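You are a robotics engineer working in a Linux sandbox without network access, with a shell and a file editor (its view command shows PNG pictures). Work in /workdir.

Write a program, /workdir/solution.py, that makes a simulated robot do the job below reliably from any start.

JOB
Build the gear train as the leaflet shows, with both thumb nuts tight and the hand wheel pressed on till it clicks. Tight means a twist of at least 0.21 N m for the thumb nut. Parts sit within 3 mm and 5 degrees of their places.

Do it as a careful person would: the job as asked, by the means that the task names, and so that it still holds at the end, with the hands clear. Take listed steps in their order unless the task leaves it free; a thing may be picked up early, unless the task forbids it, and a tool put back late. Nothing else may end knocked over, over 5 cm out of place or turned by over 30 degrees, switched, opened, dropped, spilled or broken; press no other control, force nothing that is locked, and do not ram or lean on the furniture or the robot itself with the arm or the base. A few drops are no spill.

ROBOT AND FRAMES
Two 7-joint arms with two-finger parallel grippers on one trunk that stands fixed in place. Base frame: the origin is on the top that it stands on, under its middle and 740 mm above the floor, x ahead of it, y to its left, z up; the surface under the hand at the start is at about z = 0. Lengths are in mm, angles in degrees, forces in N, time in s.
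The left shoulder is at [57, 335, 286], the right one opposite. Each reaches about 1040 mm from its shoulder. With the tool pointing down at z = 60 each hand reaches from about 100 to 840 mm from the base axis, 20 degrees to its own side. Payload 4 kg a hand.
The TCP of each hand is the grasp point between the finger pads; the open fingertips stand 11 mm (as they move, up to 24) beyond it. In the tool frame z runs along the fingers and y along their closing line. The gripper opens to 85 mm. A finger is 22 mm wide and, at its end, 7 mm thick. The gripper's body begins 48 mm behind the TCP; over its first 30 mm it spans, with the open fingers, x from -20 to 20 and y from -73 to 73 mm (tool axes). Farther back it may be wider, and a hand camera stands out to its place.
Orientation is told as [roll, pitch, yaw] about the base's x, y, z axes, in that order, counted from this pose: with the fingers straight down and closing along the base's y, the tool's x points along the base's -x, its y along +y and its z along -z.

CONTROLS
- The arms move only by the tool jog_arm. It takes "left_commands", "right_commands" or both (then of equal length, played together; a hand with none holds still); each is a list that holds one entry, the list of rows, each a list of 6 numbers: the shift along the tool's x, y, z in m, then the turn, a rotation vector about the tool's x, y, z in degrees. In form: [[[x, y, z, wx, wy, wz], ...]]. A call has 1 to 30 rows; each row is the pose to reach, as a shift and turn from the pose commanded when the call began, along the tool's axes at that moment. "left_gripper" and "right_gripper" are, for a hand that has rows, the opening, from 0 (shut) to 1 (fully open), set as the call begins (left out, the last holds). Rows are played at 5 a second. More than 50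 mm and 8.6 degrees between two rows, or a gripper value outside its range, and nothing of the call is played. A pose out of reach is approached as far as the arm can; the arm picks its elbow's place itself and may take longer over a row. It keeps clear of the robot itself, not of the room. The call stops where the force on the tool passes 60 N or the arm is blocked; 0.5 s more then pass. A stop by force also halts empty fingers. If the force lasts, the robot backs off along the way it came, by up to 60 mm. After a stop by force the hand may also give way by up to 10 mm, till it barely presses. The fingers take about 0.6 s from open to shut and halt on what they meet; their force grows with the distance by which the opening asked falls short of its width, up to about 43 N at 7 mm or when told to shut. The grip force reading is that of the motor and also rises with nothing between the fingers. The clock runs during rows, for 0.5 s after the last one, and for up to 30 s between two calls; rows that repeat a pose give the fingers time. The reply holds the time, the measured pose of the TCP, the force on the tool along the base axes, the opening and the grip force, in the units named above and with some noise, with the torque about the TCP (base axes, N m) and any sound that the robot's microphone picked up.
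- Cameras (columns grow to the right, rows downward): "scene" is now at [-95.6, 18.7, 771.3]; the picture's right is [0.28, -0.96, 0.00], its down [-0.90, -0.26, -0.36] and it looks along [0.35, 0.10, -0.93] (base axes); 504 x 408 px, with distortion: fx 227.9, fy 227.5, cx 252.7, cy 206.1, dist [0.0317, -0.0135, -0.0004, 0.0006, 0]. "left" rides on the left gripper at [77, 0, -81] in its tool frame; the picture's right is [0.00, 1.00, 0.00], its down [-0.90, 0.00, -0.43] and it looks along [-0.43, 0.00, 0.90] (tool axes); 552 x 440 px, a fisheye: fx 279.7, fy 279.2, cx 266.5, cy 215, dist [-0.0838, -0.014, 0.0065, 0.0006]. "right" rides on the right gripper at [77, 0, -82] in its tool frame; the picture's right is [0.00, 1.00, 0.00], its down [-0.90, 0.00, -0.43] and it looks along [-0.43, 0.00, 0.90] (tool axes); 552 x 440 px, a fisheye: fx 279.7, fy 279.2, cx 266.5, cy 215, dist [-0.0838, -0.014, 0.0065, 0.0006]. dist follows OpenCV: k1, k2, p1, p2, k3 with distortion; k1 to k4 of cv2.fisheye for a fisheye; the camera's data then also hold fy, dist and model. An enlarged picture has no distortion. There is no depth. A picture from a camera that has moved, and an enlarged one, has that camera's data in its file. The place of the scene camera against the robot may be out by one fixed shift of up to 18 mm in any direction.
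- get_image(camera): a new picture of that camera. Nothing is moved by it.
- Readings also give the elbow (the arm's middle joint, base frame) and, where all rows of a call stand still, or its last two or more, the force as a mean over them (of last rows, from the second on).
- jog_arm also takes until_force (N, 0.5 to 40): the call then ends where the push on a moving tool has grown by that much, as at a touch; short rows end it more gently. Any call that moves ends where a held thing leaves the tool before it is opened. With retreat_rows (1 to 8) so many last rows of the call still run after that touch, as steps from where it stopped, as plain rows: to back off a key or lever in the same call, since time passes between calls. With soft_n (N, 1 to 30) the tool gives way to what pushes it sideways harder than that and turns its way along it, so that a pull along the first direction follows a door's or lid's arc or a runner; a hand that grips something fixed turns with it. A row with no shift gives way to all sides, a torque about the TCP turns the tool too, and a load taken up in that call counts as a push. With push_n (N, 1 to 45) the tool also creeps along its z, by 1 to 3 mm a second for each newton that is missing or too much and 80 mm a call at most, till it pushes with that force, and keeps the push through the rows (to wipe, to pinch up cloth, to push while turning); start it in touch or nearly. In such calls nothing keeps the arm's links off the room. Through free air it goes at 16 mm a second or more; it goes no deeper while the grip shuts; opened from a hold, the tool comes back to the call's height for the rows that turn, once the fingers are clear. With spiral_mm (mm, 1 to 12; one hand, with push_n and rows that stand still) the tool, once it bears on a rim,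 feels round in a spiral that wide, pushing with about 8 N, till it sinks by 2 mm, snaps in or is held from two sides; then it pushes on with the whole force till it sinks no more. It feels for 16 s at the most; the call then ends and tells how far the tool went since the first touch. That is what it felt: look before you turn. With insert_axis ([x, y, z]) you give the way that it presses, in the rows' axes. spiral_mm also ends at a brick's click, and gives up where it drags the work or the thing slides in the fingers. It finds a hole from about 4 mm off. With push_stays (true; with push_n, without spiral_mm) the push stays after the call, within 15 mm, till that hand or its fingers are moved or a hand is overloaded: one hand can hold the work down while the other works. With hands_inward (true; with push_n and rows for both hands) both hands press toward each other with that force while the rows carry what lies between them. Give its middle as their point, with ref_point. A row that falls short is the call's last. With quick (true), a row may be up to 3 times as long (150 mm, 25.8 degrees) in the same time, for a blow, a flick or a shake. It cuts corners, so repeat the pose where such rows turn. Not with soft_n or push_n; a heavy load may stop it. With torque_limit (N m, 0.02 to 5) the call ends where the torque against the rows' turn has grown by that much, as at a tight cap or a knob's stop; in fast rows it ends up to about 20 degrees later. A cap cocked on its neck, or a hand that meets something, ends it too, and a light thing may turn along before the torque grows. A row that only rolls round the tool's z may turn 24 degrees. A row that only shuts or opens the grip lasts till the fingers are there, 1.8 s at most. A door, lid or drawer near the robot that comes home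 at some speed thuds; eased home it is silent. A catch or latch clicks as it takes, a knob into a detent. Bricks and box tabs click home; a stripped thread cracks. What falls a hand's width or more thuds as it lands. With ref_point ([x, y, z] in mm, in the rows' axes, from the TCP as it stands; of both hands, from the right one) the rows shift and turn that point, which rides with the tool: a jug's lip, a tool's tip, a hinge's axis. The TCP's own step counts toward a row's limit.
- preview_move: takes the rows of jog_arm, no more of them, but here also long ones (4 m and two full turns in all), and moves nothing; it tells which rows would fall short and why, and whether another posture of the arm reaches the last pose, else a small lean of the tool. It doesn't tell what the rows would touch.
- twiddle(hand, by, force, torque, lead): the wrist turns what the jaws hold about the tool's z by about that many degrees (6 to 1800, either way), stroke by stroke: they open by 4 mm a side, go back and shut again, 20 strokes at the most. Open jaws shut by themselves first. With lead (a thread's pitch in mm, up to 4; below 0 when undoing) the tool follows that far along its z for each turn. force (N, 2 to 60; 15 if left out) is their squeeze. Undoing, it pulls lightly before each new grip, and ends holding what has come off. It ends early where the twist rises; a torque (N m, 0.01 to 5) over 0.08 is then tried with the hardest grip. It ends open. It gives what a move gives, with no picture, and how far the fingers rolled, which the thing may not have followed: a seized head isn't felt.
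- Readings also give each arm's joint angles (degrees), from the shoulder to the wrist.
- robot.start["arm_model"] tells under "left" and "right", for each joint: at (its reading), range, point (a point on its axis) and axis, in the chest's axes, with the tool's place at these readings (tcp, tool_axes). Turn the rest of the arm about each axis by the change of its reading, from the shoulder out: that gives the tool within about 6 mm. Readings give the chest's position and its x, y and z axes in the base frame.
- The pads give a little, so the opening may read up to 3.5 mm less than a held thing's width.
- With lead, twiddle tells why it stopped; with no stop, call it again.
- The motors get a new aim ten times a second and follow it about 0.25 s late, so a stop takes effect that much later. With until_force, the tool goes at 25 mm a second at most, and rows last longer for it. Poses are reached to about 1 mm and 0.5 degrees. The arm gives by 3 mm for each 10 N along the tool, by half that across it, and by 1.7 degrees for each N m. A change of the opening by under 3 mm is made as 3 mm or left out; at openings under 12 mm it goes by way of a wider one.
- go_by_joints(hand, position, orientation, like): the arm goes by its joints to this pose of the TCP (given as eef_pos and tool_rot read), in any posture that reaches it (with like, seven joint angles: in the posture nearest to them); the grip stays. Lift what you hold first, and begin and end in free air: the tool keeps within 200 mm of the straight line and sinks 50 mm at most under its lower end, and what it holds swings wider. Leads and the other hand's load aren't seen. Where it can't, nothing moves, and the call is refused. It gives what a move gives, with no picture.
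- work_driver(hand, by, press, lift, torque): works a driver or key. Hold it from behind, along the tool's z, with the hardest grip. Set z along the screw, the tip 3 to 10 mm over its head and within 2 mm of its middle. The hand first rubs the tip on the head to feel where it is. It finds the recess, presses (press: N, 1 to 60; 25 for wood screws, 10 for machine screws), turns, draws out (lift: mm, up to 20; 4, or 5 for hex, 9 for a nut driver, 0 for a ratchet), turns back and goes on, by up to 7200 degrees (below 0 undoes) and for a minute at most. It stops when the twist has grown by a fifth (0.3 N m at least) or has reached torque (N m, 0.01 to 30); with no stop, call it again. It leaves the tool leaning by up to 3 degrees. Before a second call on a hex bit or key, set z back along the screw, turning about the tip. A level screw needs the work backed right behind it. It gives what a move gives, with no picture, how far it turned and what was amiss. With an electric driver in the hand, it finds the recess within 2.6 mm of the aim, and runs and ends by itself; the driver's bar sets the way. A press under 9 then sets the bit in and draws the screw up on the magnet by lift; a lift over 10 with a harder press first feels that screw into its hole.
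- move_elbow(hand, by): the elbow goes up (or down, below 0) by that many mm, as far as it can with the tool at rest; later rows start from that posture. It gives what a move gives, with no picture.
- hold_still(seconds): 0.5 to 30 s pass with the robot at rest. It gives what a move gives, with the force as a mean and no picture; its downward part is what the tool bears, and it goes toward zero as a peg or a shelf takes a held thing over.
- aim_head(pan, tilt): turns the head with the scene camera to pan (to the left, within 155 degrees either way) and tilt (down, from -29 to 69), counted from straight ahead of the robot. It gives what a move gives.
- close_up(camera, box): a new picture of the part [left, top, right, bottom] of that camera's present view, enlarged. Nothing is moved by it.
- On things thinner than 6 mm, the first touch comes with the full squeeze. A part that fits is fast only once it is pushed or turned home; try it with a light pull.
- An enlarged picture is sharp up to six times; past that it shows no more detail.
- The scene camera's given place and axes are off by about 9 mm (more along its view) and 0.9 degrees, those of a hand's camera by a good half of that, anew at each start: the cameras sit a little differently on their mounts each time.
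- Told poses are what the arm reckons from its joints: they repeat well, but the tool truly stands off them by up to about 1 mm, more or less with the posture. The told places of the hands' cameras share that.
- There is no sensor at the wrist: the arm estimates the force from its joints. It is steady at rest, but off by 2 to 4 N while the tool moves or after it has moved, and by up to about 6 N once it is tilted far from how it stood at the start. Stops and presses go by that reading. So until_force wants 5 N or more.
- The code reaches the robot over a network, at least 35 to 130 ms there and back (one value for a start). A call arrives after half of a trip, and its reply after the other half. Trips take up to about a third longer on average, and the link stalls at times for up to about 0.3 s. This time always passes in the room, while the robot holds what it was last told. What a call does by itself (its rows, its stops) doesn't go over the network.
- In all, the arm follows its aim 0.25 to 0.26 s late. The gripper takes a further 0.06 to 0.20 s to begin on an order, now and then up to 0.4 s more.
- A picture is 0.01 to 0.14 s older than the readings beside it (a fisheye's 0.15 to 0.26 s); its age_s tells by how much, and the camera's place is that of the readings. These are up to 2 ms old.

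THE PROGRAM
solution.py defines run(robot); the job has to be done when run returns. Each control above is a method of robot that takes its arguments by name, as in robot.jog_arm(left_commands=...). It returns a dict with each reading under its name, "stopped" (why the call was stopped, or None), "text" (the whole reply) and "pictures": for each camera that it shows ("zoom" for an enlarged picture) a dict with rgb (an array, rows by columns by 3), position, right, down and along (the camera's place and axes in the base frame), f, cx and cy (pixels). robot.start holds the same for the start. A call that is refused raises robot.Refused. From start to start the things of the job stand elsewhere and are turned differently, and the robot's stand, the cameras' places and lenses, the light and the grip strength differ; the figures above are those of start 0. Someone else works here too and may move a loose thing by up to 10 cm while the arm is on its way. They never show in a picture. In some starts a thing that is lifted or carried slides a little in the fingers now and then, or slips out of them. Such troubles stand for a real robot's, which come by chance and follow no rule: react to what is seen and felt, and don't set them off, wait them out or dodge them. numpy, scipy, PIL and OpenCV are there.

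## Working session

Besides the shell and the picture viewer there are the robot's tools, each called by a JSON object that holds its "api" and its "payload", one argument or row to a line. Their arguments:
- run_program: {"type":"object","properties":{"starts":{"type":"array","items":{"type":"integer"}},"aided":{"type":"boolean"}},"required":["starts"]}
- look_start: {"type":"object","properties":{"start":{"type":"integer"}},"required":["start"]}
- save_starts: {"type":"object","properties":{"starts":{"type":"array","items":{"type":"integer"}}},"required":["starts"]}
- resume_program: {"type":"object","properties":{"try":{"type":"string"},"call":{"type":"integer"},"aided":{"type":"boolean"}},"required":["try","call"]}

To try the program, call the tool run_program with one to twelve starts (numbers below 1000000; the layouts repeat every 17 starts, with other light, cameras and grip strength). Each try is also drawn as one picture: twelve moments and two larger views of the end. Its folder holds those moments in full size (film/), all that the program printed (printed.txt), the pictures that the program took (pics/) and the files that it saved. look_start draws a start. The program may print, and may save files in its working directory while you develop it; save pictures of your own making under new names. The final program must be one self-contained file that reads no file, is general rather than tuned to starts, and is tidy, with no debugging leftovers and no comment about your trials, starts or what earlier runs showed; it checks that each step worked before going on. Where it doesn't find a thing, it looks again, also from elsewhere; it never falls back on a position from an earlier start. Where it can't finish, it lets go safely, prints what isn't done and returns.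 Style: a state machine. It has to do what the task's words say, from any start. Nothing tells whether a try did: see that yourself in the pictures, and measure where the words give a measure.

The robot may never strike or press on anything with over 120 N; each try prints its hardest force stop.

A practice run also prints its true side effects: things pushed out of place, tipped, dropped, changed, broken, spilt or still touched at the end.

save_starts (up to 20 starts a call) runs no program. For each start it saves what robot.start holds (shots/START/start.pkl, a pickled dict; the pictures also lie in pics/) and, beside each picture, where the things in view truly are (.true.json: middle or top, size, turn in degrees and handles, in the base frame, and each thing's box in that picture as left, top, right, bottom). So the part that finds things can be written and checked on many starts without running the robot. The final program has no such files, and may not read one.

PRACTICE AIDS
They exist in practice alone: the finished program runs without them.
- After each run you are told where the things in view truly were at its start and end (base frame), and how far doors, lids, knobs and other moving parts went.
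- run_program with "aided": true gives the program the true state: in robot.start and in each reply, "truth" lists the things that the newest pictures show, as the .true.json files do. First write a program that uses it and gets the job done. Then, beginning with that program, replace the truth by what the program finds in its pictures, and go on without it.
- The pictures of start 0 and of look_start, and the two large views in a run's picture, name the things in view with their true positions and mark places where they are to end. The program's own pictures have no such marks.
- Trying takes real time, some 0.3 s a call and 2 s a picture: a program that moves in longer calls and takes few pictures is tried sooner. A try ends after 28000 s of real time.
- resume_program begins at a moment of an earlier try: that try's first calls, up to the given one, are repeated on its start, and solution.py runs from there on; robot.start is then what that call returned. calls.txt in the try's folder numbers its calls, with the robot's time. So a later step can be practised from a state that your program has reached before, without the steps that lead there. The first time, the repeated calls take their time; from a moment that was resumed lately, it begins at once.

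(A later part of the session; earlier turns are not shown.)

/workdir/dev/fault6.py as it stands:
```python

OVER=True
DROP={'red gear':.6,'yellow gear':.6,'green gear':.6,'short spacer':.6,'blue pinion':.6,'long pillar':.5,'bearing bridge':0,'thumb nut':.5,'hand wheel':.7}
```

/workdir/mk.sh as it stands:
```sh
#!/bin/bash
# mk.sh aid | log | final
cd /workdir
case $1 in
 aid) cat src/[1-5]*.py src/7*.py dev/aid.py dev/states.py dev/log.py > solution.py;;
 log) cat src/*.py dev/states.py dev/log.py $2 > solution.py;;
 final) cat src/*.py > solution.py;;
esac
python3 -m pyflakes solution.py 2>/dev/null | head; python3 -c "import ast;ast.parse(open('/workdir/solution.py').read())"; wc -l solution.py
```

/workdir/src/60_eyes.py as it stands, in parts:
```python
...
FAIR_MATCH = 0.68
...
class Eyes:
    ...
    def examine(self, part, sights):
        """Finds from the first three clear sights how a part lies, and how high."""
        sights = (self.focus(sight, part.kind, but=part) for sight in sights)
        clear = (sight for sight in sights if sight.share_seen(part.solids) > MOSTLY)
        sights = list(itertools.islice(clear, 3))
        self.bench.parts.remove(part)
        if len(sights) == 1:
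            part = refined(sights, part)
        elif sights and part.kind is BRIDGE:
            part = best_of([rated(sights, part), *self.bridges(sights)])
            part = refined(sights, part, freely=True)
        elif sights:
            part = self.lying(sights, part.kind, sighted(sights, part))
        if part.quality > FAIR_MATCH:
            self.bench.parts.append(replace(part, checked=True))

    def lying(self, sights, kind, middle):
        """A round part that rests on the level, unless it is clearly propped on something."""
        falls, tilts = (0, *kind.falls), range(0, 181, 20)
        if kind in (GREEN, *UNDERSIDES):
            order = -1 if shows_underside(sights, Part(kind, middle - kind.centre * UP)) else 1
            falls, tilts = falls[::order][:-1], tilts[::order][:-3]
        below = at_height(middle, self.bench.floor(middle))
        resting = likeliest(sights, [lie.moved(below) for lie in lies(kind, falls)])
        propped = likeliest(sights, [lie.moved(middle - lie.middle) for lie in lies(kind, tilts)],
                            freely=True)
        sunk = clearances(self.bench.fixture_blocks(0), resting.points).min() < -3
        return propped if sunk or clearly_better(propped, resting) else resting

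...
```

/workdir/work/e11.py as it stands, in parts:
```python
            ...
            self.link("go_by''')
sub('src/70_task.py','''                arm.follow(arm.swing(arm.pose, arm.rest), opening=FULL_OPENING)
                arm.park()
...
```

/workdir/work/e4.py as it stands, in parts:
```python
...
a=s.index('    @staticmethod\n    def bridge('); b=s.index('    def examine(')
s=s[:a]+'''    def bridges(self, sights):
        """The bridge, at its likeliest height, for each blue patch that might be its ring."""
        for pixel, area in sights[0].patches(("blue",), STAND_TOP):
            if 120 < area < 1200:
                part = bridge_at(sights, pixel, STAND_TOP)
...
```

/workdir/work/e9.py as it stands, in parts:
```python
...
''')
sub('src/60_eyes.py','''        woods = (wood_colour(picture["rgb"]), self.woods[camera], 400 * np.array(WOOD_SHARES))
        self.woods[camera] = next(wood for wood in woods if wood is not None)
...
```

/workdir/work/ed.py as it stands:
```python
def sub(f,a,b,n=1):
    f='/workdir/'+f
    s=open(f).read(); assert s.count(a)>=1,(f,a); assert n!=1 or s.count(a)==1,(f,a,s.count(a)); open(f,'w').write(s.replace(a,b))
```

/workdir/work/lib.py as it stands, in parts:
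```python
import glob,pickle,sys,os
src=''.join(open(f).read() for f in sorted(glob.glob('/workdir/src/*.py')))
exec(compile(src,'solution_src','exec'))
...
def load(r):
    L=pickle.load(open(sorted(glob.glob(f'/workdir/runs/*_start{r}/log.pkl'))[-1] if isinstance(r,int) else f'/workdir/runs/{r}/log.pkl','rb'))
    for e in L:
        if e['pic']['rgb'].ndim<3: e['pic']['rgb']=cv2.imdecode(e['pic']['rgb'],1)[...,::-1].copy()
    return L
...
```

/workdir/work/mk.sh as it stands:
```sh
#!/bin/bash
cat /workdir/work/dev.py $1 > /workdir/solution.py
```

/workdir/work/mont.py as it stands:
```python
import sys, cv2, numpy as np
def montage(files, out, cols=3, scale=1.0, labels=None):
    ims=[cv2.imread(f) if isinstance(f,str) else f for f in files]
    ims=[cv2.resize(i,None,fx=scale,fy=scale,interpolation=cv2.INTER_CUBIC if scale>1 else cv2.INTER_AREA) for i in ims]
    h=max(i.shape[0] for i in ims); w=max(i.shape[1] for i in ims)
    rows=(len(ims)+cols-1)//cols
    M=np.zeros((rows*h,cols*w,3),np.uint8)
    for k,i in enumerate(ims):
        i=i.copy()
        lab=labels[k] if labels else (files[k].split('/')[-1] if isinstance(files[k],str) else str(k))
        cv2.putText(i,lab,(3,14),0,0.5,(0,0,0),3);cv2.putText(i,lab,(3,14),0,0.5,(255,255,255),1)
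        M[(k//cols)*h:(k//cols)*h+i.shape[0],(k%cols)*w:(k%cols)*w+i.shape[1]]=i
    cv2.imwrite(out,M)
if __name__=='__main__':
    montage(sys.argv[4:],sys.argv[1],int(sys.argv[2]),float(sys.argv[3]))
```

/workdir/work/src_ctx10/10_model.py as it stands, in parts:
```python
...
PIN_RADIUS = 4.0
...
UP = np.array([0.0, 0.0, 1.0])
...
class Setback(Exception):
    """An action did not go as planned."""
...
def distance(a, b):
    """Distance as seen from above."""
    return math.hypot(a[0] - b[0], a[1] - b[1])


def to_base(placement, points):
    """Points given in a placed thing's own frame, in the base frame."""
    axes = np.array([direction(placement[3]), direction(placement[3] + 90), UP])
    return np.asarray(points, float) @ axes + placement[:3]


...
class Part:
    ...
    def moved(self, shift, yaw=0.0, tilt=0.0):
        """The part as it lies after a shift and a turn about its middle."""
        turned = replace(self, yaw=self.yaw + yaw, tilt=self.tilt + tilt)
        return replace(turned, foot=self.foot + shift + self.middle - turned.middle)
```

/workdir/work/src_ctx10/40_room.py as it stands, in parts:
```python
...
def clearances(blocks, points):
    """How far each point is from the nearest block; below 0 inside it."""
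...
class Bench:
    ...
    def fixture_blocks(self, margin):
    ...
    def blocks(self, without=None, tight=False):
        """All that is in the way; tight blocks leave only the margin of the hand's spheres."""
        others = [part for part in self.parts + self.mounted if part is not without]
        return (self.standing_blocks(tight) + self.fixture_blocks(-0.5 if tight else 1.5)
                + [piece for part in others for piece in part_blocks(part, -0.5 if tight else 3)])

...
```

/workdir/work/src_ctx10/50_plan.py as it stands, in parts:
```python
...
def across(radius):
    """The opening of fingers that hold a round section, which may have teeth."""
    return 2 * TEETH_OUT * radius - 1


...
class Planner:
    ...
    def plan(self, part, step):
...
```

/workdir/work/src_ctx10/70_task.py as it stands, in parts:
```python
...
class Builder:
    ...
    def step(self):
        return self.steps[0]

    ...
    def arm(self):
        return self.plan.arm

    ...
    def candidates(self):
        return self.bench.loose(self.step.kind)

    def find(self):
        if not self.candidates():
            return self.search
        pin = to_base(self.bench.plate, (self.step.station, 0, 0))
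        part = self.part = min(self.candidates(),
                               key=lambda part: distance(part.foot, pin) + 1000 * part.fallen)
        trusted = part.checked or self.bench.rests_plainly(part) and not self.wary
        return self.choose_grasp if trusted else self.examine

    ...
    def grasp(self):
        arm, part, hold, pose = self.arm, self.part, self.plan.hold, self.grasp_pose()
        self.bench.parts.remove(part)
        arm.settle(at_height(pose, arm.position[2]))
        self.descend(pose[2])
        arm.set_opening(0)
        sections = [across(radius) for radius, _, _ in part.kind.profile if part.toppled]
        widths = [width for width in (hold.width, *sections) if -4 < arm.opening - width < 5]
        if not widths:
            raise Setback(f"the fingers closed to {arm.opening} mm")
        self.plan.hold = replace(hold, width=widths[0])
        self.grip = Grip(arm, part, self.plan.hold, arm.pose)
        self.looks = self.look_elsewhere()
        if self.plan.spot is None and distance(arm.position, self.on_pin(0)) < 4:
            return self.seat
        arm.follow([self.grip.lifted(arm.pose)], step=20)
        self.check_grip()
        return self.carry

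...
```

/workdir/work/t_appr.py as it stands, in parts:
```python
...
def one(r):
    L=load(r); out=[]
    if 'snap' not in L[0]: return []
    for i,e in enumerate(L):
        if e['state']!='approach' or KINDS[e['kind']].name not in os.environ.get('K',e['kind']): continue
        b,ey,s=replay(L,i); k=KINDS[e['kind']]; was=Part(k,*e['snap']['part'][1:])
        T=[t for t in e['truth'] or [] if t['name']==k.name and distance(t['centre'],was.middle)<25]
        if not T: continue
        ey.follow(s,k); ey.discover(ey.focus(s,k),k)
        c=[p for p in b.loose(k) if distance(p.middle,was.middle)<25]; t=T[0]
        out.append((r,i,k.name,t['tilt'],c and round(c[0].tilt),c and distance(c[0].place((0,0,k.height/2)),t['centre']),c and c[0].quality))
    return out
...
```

```bash
cd /workdir/work && cat > t_ly2.py <<'EOF'
import pickle,numpy as np
np.set_printoptions(precision=1,suppress=True)
O=[o for o in pickle.load(open('ly.pkl','rb')) if o['n']>1 and o['d']<35]
cb=lambda a,b:a['q']>b['q']+np.clip((1-b['q'])/2,.015,.06)
def prop(o): return o['best'] if abs(o['best']['tilt'])>12 and cb(o['best'],o['first']) else o['first']
def bad(o,p): return np.linalg.norm(p['e'])>4 or abs(p['dt'])>10 and not(o['x']['name']=='green gear' and o['x']['tilt']>165 and p['tilt']>140)
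def old(o): p,r=prop(o),o['rest']; return p if r['fix']<-3 or cb(p,r) else r
def mk(near,dz,key,sunk=-3):
    def f(o):
        p,r=prop(o),o['rest']
        if min(p['all'],r['all'])>near: return r
        return p if r[key]<sunk or cb(p,r) or p['z']-r['z']>dz and p['q']>r['q'] else r
    return f
for n,f in [('old',old),('rest',lambda o:o['rest']),('prop',prop)]+[((a,b,c),mk(a,b,c)) for a in(6,1e9) for b in (3,5,99) for c in('fix','all')]: print(n,sum(bad(o,f(o)) for o in O),len(O))
f=mk(6,5,'fix')
for o in O:
    if bad(o,old(o)) or bad(o,f(o)):
        print(o['r'],o['i'],o['x']['name'],o['x']['tilt'],int(bad(o,old(o))),int(bad(o,f(o))),*[f"| {k[0]} q{o[k]['q']:.2f} t{o[k]['tilt']:.0f} ez{o[k]['e'][2]:.0f} c{o[k]['all']:.0f}" for k in('rest','first','best')])
EOF
python3 t_ly2.py
```

```text
old 25 400
rest 30 400
prop 69 400
(6, 3, 'fix') 28 400
(6, 3, 'all') 29 400
(6, 5, 'fix') 26 400
(6, 5, 'all') 26 400
(6, 99, 'fix') 23 400
(6, 99, 'all') 23 400
(1000000000.0, 3, 'fix') 60 400
(1000000000.0, 3, 'all') 61 400
(1000000000.0, 5, 'fix') 37 400
(1000000000.0, 5, 'all') 37 400
(1000000000.0, 99, 'fix') 25 400
(1000000000.0, 99, 'all') 25 400
022_start131 29 red gear 14 1 1 | r q0.90 t-0 ez-6 c-8 | f q0.92 t-0 ez3 c-1 | b q0.92 t170 ez-28 c-4
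022_start131 105 long pillar 90 1 1 | r q0.73 t90 ez1 c-1 | f q0.47 t-0 ez2 c4 | b q0.74 t84 ez2 c-0
024_start137 49 green gear 29 1 1 | r q0.89 t0 ez-5 c0 | f q0.90 t0 ez0 c1 | b q0.91 t43 ez1 c3
024_start137 60 green gear 23 1 1 | r q0.91 t0 ez-4 c0 | f q0.91 t0 ez0 c4 | b q0.93 t34 ez3 c4
024_start147 126 hand wheel 169 1 1 | r q0.95 t180 ez-3 c-3 | f q0.98 t180 ez2 c-1 | b q0.98 t160 ez3 c2
025_start151 72 thumb nut 90 1 0 | r q0.95 t90 ez0 c53 | f q0.52 t-0 ez2 c52 | b q0.98 t91 ez5 c53
025_start151 127 hand wheel 0 0 1 | r q0.95 t0 ez0 c1 | f q0.97 t0 ez5 c1 | b q0.97 t25 ez7 c1
025_start154 170 hand wheel 52 0 1 | r q0.96 t-0 ez-4 c57 | f q0.96 t-0 ez-2 c57 | b q0.99 t57 ez4 c57
036_start227 169 long pillar 76 1 1 | r q0.79 t90 ez-5 c-5 | f q0.51 t-0 ez-11 c2 | b q0.82 t119 ez2 c5
036_start228 146 hand wheel 90 1 0 | r q0.87 t90 ez-0 c53 | f q0.67 t180 ez10 c54 | b q0.93 t94 ez7 c53
036_start232 145 blue pinion 180 0 1 | r q0.70 t0 ez0 c22 | f q0.78 t0 ez10 c21 | b q0.84 t177 ez3 c25
036_start234 32 yellow gear 16 1 1 | r q0.91 t0 ez-7 c-5 | f q0.93 t0 ez-4 c-6 | b q0.93 t180 ez-16 c-6
036_start234 97 blue pinion 87 1 1 | r q0.94 t73 ez2 c-1 | f q0.60 t0 ez-1 c-4 | b q0.96 t87 ez1 c0
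036_start240 29 red gear 135 1 1 | r q0.83 t121 ez7 c3 | f q0.79 t0 ez14 c4 | b q0.89 t133 ez3 c5
036_start241 42 red gear 157 1 1 | r q0.77 t0 ez-1 c-12 | f q0.94 t-0 ez33 c12 | b q0.95 t158 ez4 c3
036_start241 253 thumb nut 90 1 0 | r q0.96 t90 ez0 c56 | f q0.53 t-0 ez2 c59 | b q0.98 t89 ez4 c56
039_start242 152 hand wheel 152 1 1 | r q0.97 t-0 ez-7 c-4 | f q0.97 t0 ez-10 c-4 | b q0.98 t21 ez-8 c-7
039_start243 72 short spacer 0 1 0 | r q0.98 t-0 ez0 c66 | f q1.00 t-0 ez5 c66 | b q1.00 t7 ez5 c65
039_start243 232 hand wheel 57 0 1 | r q0.97 t0 ez-4 c95 | f q0.98 t0 ez-3 c95 | b q0.99 t61 ez2 c93
039_start246 100 thumb nut 160 1 1 | r q0.95 t180 ez-4 c-6 | f q0.97 t180 ez1 c-1 | b q0.97 t172 ez1 c1
039_start246 111 thumb nut 160 1 1 | r q0.95 t180 ez-4 c-6 | f q0.98 t180 ez1 c-0 | b q0.98 t171 ez1 c1
039_start246 122 thumb nut 163 1 1 | r q0.95 t180 ez-3 c-3 | f q0.97 t180 ez2 c-1 | b q0.98 t169 ez2 c2
039_start246 144 thumb nut 164 1 1 | r q0.95 t180 ez-3 c-2 | f q0.97 t180 ez2 c-1 | b q0.97 t168 ez2 c2
039_start247 45 yellow gear 81 1 1 | r q0.89 t90 ez-4 c-4 | f q0.60 t-0 ez7 c0 | b q0.90 t83 ez0 c1
039_start248 44 yellow gear 25 1 1 | r q0.89 t0 ez-4 c0 | f q0.89 t0 ez-0 c3 | b q0.90 t147 ez-9 c-5
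039_start248 274 hand wheel 56 1 1 | r q0.93 t-0 ez-4 c-5 | f q0.93 t-0 ez-3 c-4 | b q0.96 t62 ez1 c-5
039_start249 74 long pillar 0 0 1 | r q0.73 t0 ez1 c0 | f q0.74 t0 ez13 c3 | b q0.74 t180 ez13 c3
039_start249 101 thumb nut 90 0 1 | r q0.87 t90 ez0 c1 | f q0.57 t-0 ez-14 c-4 | b q0.90 t92 ez5 c2
039_start250 132 long pillar 109 1 1 | r q0.79 t90 ez-6 c-8 | f q0.48 t-0 ez-11 c-1 | b q0.82 t63 ez-4 c-1
039_start251 51 short spacer 180 1 0 | r q0.98 t0 ez0 c61 | f q1.00 t0 ez4 c61 | b q1.00 t180 ez4 c61
039_start251 65 green gear 121 1 1 | r q0.79 t148 ez-7 c-6 | f q0.69 t180 ez-6 c-7 | b q0.90 t63 ez3 c-0
```

```bash
cd /workdir/work && python3 - <<'EOF'
from ed import sub
sub('src/60_eyes.py','''        sunk = clearances(self.bench.fixture_blocks(0), resting.points).min() < -3
''','''        if clearances(self.bench.blocks(), propped.points).min() > 15:      # nothing props it
            propped = propped.moved(-propped.bottom * UP)
        sunk = clearances(self.bench.fixture_blocks(0), resting.points).min() < -3
''')
sub('src/60_eyes.py','''        """Finds from the first three clear sights how a part lies, and how high."""''','''        """Finds from the first three clear sights how a part lies; with none, it is forgotten."""''')
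sub('src/60_eyes.py','''        if part.quality > FAIR_MATCH:
            self.bench.parts.append(replace(part, checked=True))''','''        if sights and part.quality > FAIR_MATCH:
            self.bench.parts.append(replace(part, checked=True))''')
sub('src/70_task.py','''        pin = to_base(self.bench.plate, (self.step.station, 0, 0))
        part = self.part = min(self.candidates(),
                               key=lambda part: distance(part.foot, pin) + 1000 * part.fallen)
''','''        part = self.part = min(self.candidates(), key=self.trouble)
''')
sub('src/70_task.py','''    def find(self):
''','''    def trouble(self, part):
        """The nearest upright part is taken first, unless a fallen one is in the way at the pin."""
        gap = distance(part.middle, to_base(self.bench.plate, (self.step.station, 0, 0)))
        return gap + 1000 * (part.fallen and gap > 30)

    def find(self):
''')
sub('src/70_task.py','''        sections = [across(radius) for radius, _, _ in part.kind.profile if part.toppled]
        widths = [width for width in (hold.width, *sections) if -4 < arm.opening - width < 5]
        if not widths:
            raise Setback(f"the fingers closed to {arm.opening} mm")
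        self.plan.hold = replace(hold, width=widths[0])
''','''        if not -4 < arm.opening - hold.width < 5:
            if not part.toppled or arm.opening < 2 * PIN_RADIUS + 1.5:
                raise Setback(f"the fingers closed to {arm.opening} mm")
            self.plan.hold = replace(hold, width=arm.opening + 1)   # they have another section
''')
EOF
export OMP_NUM_THREADS=1 OPENBLAS_NUM_THREADS=1
(time timeout 570 python3 t_all.py 026 027 033 036 039 > all_new.txt) 2>&1 | grep real; sed -i "s/if 'snap' not in L\[0\]/if not L or 'snap' not in L[0]/" t_all.py t_appr.py; cat all_new.txt | cut -c1-120 | tail -60
```

```text
real	1m14.541s
026_start155 15 MISS long pillar [89.0, -19.0, 21.0] 0
026_start156 15 MISS yellow gear [243.0, 577.0, 20.0] 0
026_start156 15 MISS long pillar [357.0, 140.0, 21.0] 0
026_start163 15 MISS thumb nut [87.0, -27.0, 8.0] 0
027_start172 15 MISS long pillar [89.0, -19.0, 21.0] 0
027_start173 15 MISS yellow gear [243.0, 577.0, 20.0] 0
033_start197 15 MISS thumb nut [87.0, -27.0, 8.0] 0
036_start227 67 MISS short spacer [300.0, -140.0, 17.0] 90
```

```bash
cd /workdir/work && sed -i "s#glob.glob('/workdir/src/\*.py')#glob.glob(os.environ.get('SRC','/workdir/src')+'/*.py')#" lib.py && export OMP_NUM_THREADS=1 OPENBLAS_NUM_THREADS=1 && python3 t_all.py 026 027 033 036 039 > all_new.txt; SRC=/workdir/work/src_ctx10 python3 t_all.py 026 027 033 036 039 > all_old.txt; wc -l all_*.txt; diff all_old.txt all_new.txt | cut -c1-120; grep FALSE all_new.txt
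```

```text
  89 all_new.txt
  81 all_old.txt
 170 total
30c30,31
< 036_start241 23 FALSE long pillar [309. 261.   9.] 90 q0.69
---
> 036_start241 23 FALSE red gear [322. 306.  -0.] -0 q0.93
> 036_start241 23 FALSE long pillar [311. 258.   9.] 90 q0.91
32a34,35
> 036_start241 47 FALSE red gear [314. 293.  27.] 121 q0.96
> 036_start241 47 FALSE long pillar [311. 259.   9.] 90 q0.88
35c38,39
< 036_start241 65 FALSE long pillar [310. 260.   9.] 90 q0.69
---
> 036_start241 65 FALSE red gear [313. 294.  27.] 121 q0.96
> 036_start241 65 FALSE long pillar [312. 258.   9.] 90 q0.89
37a42,43
> 036_start241 83 FALSE red gear [313. 294.  27.] 121 q0.96
> 036_start241 83 FALSE long pillar [311. 258.   9.] 90 q0.87
39a46,47
> 036_start241 101 FALSE red gear [313. 292.  27.] 121 q0.96
> 036_start241 101 FALSE long pillar [313. 258.   9.] 90 q0.89
41a50,51
> 036_start241 119 FALSE red gear [311. 295.  27.] 121 q0.97
> 036_start241 119 FALSE long pillar [311. 259.   9.] 90 q0.90
47c57
< 036_start241 172 FALSE long pillar [311. 260.   9.] 90 q0.69
---
> 036_start241 172 FALSE long pillar [311. 259.   9.] 90 q0.70
54c64
< 039_start244 27 FALSE long pillar [ 291. -122.    9.] 90 q0.70
---
> 039_start244 27 FALSE long pillar [ 288. -116.    9.] 90 q0.71
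67d76
< 039_start247 170 MISS long pillar [283.0, -19.0, 43.0] 0
70d78
< 039_start247 196 MISS long pillar [283.0, -19.0, 43.0] 0
036_start232 29 FALSE long pillar [378. 112.   9.] 90 q0.97
036_start232 53 FALSE long pillar [378. 112.   9.] 90 q0.97
036_start234 164 FALSE thumb nut [299. 301.  13.] 90 q0.93
036_start234 183 FALSE thumb nut [470. 103.  -0.] 0 q1.00
036_start240 81 FALSE long pillar [347.  79.   9.] 90 q0.97
036_start241 23 FALSE red gear [322. 306.  -0.] -0 q0.93
036_start241 23 FALSE long pillar [311. 258.   9.] 90 q0.91
036_start241 47 FALSE short spacer [339. 284.   8.] 90 q0.90
036_start241 47 FALSE red gear [314. 293.  27.] 121 q0.96
036_start241 47 FALSE long pillar [311. 259.   9.] 90 q0.88
036_start241 65 FALSE short spacer [339. 284.   8.] 90 q0.90
036_start241 65 FALSE red gear [313. 294.  27.] 121 q0.96
036_start241 65 FALSE long pillar [312. 258.   9.] 90 q0.89
036_start241 83 FALSE short spacer [339. 284.   8.] 90 q0.90
036_start241 83 FALSE red gear [313. 294.  27.] 121 q0.96
036_start241 83 FALSE long pillar [311. 258.   9.] 90 q0.87
036_start241 101 FALSE short spacer [339. 284.   8.] 90 q0.90
036_start241 101 FALSE red gear [313. 292.  27.] 121 q0.96
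036_start241 101 FALSE long pillar [313. 258.   9.] 90 q0.89
036_start241 119 FALSE short spacer [339. 284.   8.] 90 q0.90
036_start241 119 FALSE red gear [311. 295.  27.] 121 q0.97
036_start241 119 FALSE long pillar [311. 259.   9.] 90 q0.90
036_start241 137 FALSE short spacer [339. 284.   8.] 90 q0.90
036_start241 137 FALSE long pillar [310. 260.   9.] 90 q0.69
036_start241 148 FALSE short spacer [339. 284.   8.] 90 q0.90
036_start241 148 FALSE long pillar [310. 260.   9.] 90 q0.69
036_start241 172 FALSE short spacer [339. 284.   8.] 90 q0.90
036_start241 172 FALSE long pillar [311. 259.   9.] 90 q0.70
036_start241 194 FALSE short spacer [339. 284.   8.] 90 q0.90
036_start241 211 FALSE short spacer [339. 284.   8.] 90 q0.90
036_start241 228 FALSE short spacer [339. 284.   8.] 90 q0.90
036_start241 242 FALSE short spacer [339. 284.   8.] 90 q0.90
039_start244 27 FALSE long pillar [ 288. -116.    9.] 90 q0.71
039_start245 104 FALSE long pillar [341.  60.   9.] 90 q0.83
039_start245 104 FALSE long pillar [293.  15.   9.] 90 q0.69
039_start245 119 FALSE long pillar [341.  60.   9.] 90 q0.83
039_start245 119 FALSE long pillar [293.  15.   9.] 90 q0.69
039_start245 119 FALSE blue pinion [382.  89.  20.] 103 q0.92
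039_start245 149 FALSE long pillar [341.  60.   9.] 90 q0.83
039_start245 149 FALSE long pillar [371. 172.  10.] -0 q0.82
039_start245 164 FALSE long pillar [341.  60.   9.] 90 q0.83
039_start245 164 FALSE long pillar [355. 186.  19.] 90 q0.77
039_start247 15 FALSE short spacer [  54. -495.    0.] -0 q0.71
039_start247 84 FALSE short spacer [232. -64.   0.] 0 q0.98
039_start247 138 FALSE short spacer [232. -64.   0.] 0 q0.98
039_start247 170 FALSE short spacer [232. -64.   0.] 0 q0.98
039_start247 170 FALSE long pillar [309.  46.   9.] 90 q0.97
039_start247 196 FALSE short spacer [232. -64.   0.] 0 q0.98
039_start247 196 FALSE long pillar [309.  46.   9.] 90 q0.97
039_start251 40 FALSE short spacer [402. 148.  -0.] -0 q0.99
```

```bash
cd /workdir/work && export OMP_NUM_THREADS=1 OPENBLAS_NUM_THREADS=1 && python3 t_appr.py 033 039 > ap_new.txt; SRC=/workdir/work/src_ctx10 python3 t_appr.py 033 039 > ap_old.txt; diff ap_old.txt ap_new.txt | cut -c1-150; cd ..; sed -i "s/'short spacer':.6/'short spacer':.2/" dev/fault6.py; ./mk.sh log "dev/fault.py dev/fault6.py"
```

```text
3c3
< green gear 78 err [0.86 4.65 6.66] q [0.86 0.89 0.92]
---
> green gear 78 err [0.86 4.63 6.85] q [0.86 0.89 0.92]
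9c9
< hand wheel 62 err [1.93 4.49 9.92] q [0.74 0.9  0.95]
---
> hand wheel 62 err [1.93 4.49 9.92] q [0.74 0.92 0.95]
14,36c14,34
< ('039_start243', 89, 'green gear', 4, 0, 4.049397331494216, np.float64(0.895943296637008))
< ('039_start243', 90, 'green gear', 4, 0, 6.095122018403493, np.float64(0.8737428883397506))
< ('039_start243', 91, 'green gear', 4, 0, 4.325300619731768, np.float64(0.9183701096520915))
< ('039_start243', 92, 'green gear', 4, 0, 6.0606401698921575, np.float64(0.903377583599395))
< ('039_start243', 102, 'green gear', 4, 0, 3.126746673198366, np.float64(0.8945673480817699))
< ('039_start243', 103, 'green gear', 4, 0, 4.019406608186259, np.float64(0.8756062325869364))
< ('039_start243', 113, 'green gear', 4, 0, 4.1699049937083945, np.float64(0.8936426634528473))
< ('039_start243', 114, 'green gear', 4, 0, 6.658339192541592, np.float64(0.8638217218999483))
< ('039_start243', 115, 'green gear', 4, 0, 4.812721159385407, np.float64(0.9177406087194955))
< ('039_start243', 116, 'green gear', 4, 0, 3.4738272738716214, np.float64(0.8920793452628658))
< ('039_start243', 117, 'green gear', 4, 0, 4.413742032362138, np.float64(0.8780824097152251))
< ('039_start243', 127, 'green gear', 4, 0, 3.932503108842711, np.float64(0.8963761605271039))
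< ('039_start243', 128, 'green gear', 4, 0, 6.5646133884651565, np.float64(0.8607235890014472))
< ('039_start243', 129, 'green gear', 4, 0, 4.115316402976003, np.float64(0.8954974986103391))
< ('039_start243', 130, 'green gear', 4, 0, 5.793596167012967, np.float64(0.8822847202087561))
< ('039_start243', 140, 'green gear', 4, 0, 3.5105183990274833, np.float64(0.8931457230426303))
< ('039_start243', 141, 'green gear', 4, 0, 4.339771257067901, np.float64(0.8713750668806849))
< ('039_start243', 151, 'green gear', 4, 0, 4.735845672924492, np.float64(0.8930400723109371))
< ('039_start243', 152, 'green gear', 4, 0, 5.871106391334505, np.float64(0.8792245668210671))
< ('039_start243', 153, 'green gear', 4, 0, 4.0358104373670125, np.float64(0.9089886059924039))
< ('039_start243', 154, 'green gear', 4, 0, 4.60775577700603, np.float64(0.8904183374229457))
< ('039_start244', 186, 'hand wheel', 0, 0, 3.6387332888637114, np.float64(0.8973617636429346))
< ('039_start244', 187, 'hand wheel', 0, 0, 3.6387332888637114, np.float64(0.8973617636429346))
---
> ('039_start243', 89, 'green gear', 4, 0, 4.049028001524123, np.float64(0.8894423520835865))
> ('039_start243', 90, 'green gear', 4, 0, 6.535762810806583, np.float64(0.8680146547326438))
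> ('039_start243', 91, 'green gear', 4, 0, 4.354227091569999, np.float64(0.8945598654977783))
> ('039_start243', 92, 'green gear', 4, 0, 6.068992615580896, np.float64(0.8671643266758948))
> ('039_start243', 102, 'green gear', 4, 0, 3.126746673198366, np.float64(0.9039898670044332))
> ('039_start243', 103, 'green gear', 4, 0, 4.019406608186259, np.float64(0.886184613933305))
> ('039_start243', 113, 'green gear', 4, 0, 4.1699049937083945, np.float64(0.8897420515896821))
> ('039_start243', 114, 'green gear', 4, 0, 6.85205783915201, np.float64(0.8648030379283524))
> ('039_start243', 115, 'green gear', 4, 0, 4.812721159385407, np.float64(0.9002281947261663))
> ('039_start243', 116, 'green gear', 4, 0, 3.4700226672242196, np.float64(0.9020778897598607))
> ('039_start243', 117, 'green gear', 4, 0, 4.413742032362138, np.float64(0.8890541059094398))
> ('039_start243', 127, 'green gear', 4, 0, 3.9324690384961367, np.float64(0.8919694072657743))
> ('039_start243', 128, 'green gear', 4, 0, 6.40070594322983, np.float64(0.8672944418925126))
> ('039_start243', 129, 'green gear', 4, 0, 4.166625200956307, np.float64(0.8896028037383178))
> ('039_start243', 130, 'green gear', 4, 0, 5.8859055024995515, np.float64(0.8664361883429907))
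> ('039_start243', 140, 'green gear', 4, 0, 3.512256190571982, np.float64(0.9031289111389237))
> ('039_start243', 141, 'green gear', 4, 0, 4.339469821751019, np.float64(0.883379821102241))
> ('039_start243', 151, 'green gear', 4, 0, 4.663598931784831, np.float64(0.8897871834502438))
> ('039_start243', 152, 'green gear', 4, 0, 6.5657701341897905, np.float64(0.8735410348313574))
> ('039_start243', 153, 'green gear', 4, 0, 4.0358104373670125, np.float64(0.9070550161812297))
> ('039_start243', 154, 'green gear', 4, 0, 4.616269935157708, np.float64(0.8878675537047382))
39,40c37,38
< ('039_start244', 204, 'hand wheel', 0, 0, 6.4526257312166635, np.float64(0.8833973128598849))
< ('039_start244', 205, 'hand wheel', 0, 0, 6.4526257312166635, np.float64(0.8833973128598849))
---
> ('039_start244', 204, 'hand wheel', 0, 0, 4.647795325294972, np.float64(0.9262629432067775))
> ('039_start244', 205, 'hand wheel', 0, 0, 5.1218518930785315, np.float64(0.9031533829982651))
43,44c41,42
< ('039_start244', 222, 'hand wheel', 0, 0, 9.275187247278552, np.float64(0.84528063905823))
< ('039_start244', 223, 'hand wheel', 0, 0, 9.275187247278552, np.float64(0.84528063905823))
---
> ('039_start244', 222, 'hand wheel', 0, 0, 6.082521079631455, np.float64(0.8690509715573078))
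> ('039_start244', 223, 'hand wheel', 0, 0, 6.937037019998827, np.float64(0.8491912464319695))
55,57c53,55
< ('039_start247', 50, 'yellow gear', 81, 90, 4.555115645102028, np.float64(0.9038253058695989))
< ('039_start247', 147, 'green gear', 170, 148, 0.9664930034911289, np.float64(0.9175870858113849))
< ('039_start247', 148, 'green gear', 170, 148, 1.5264546849394862, np.float64(0.8952866242038217))
---
> ('039_start247', 50, 'yellow gear', 81, 90, 4.555115645102028, np.float64(0.9067317753749564))
> ('039_start247', 147, 'green gear', 170, 148, 0.9664930034911289, np.float64(0.8584544758990054))
> ('039_start247', 148, 'green gear', 170, 148, 1.5264546849394862, np.float64(0.8659649122807017))
2159 solution.py
```

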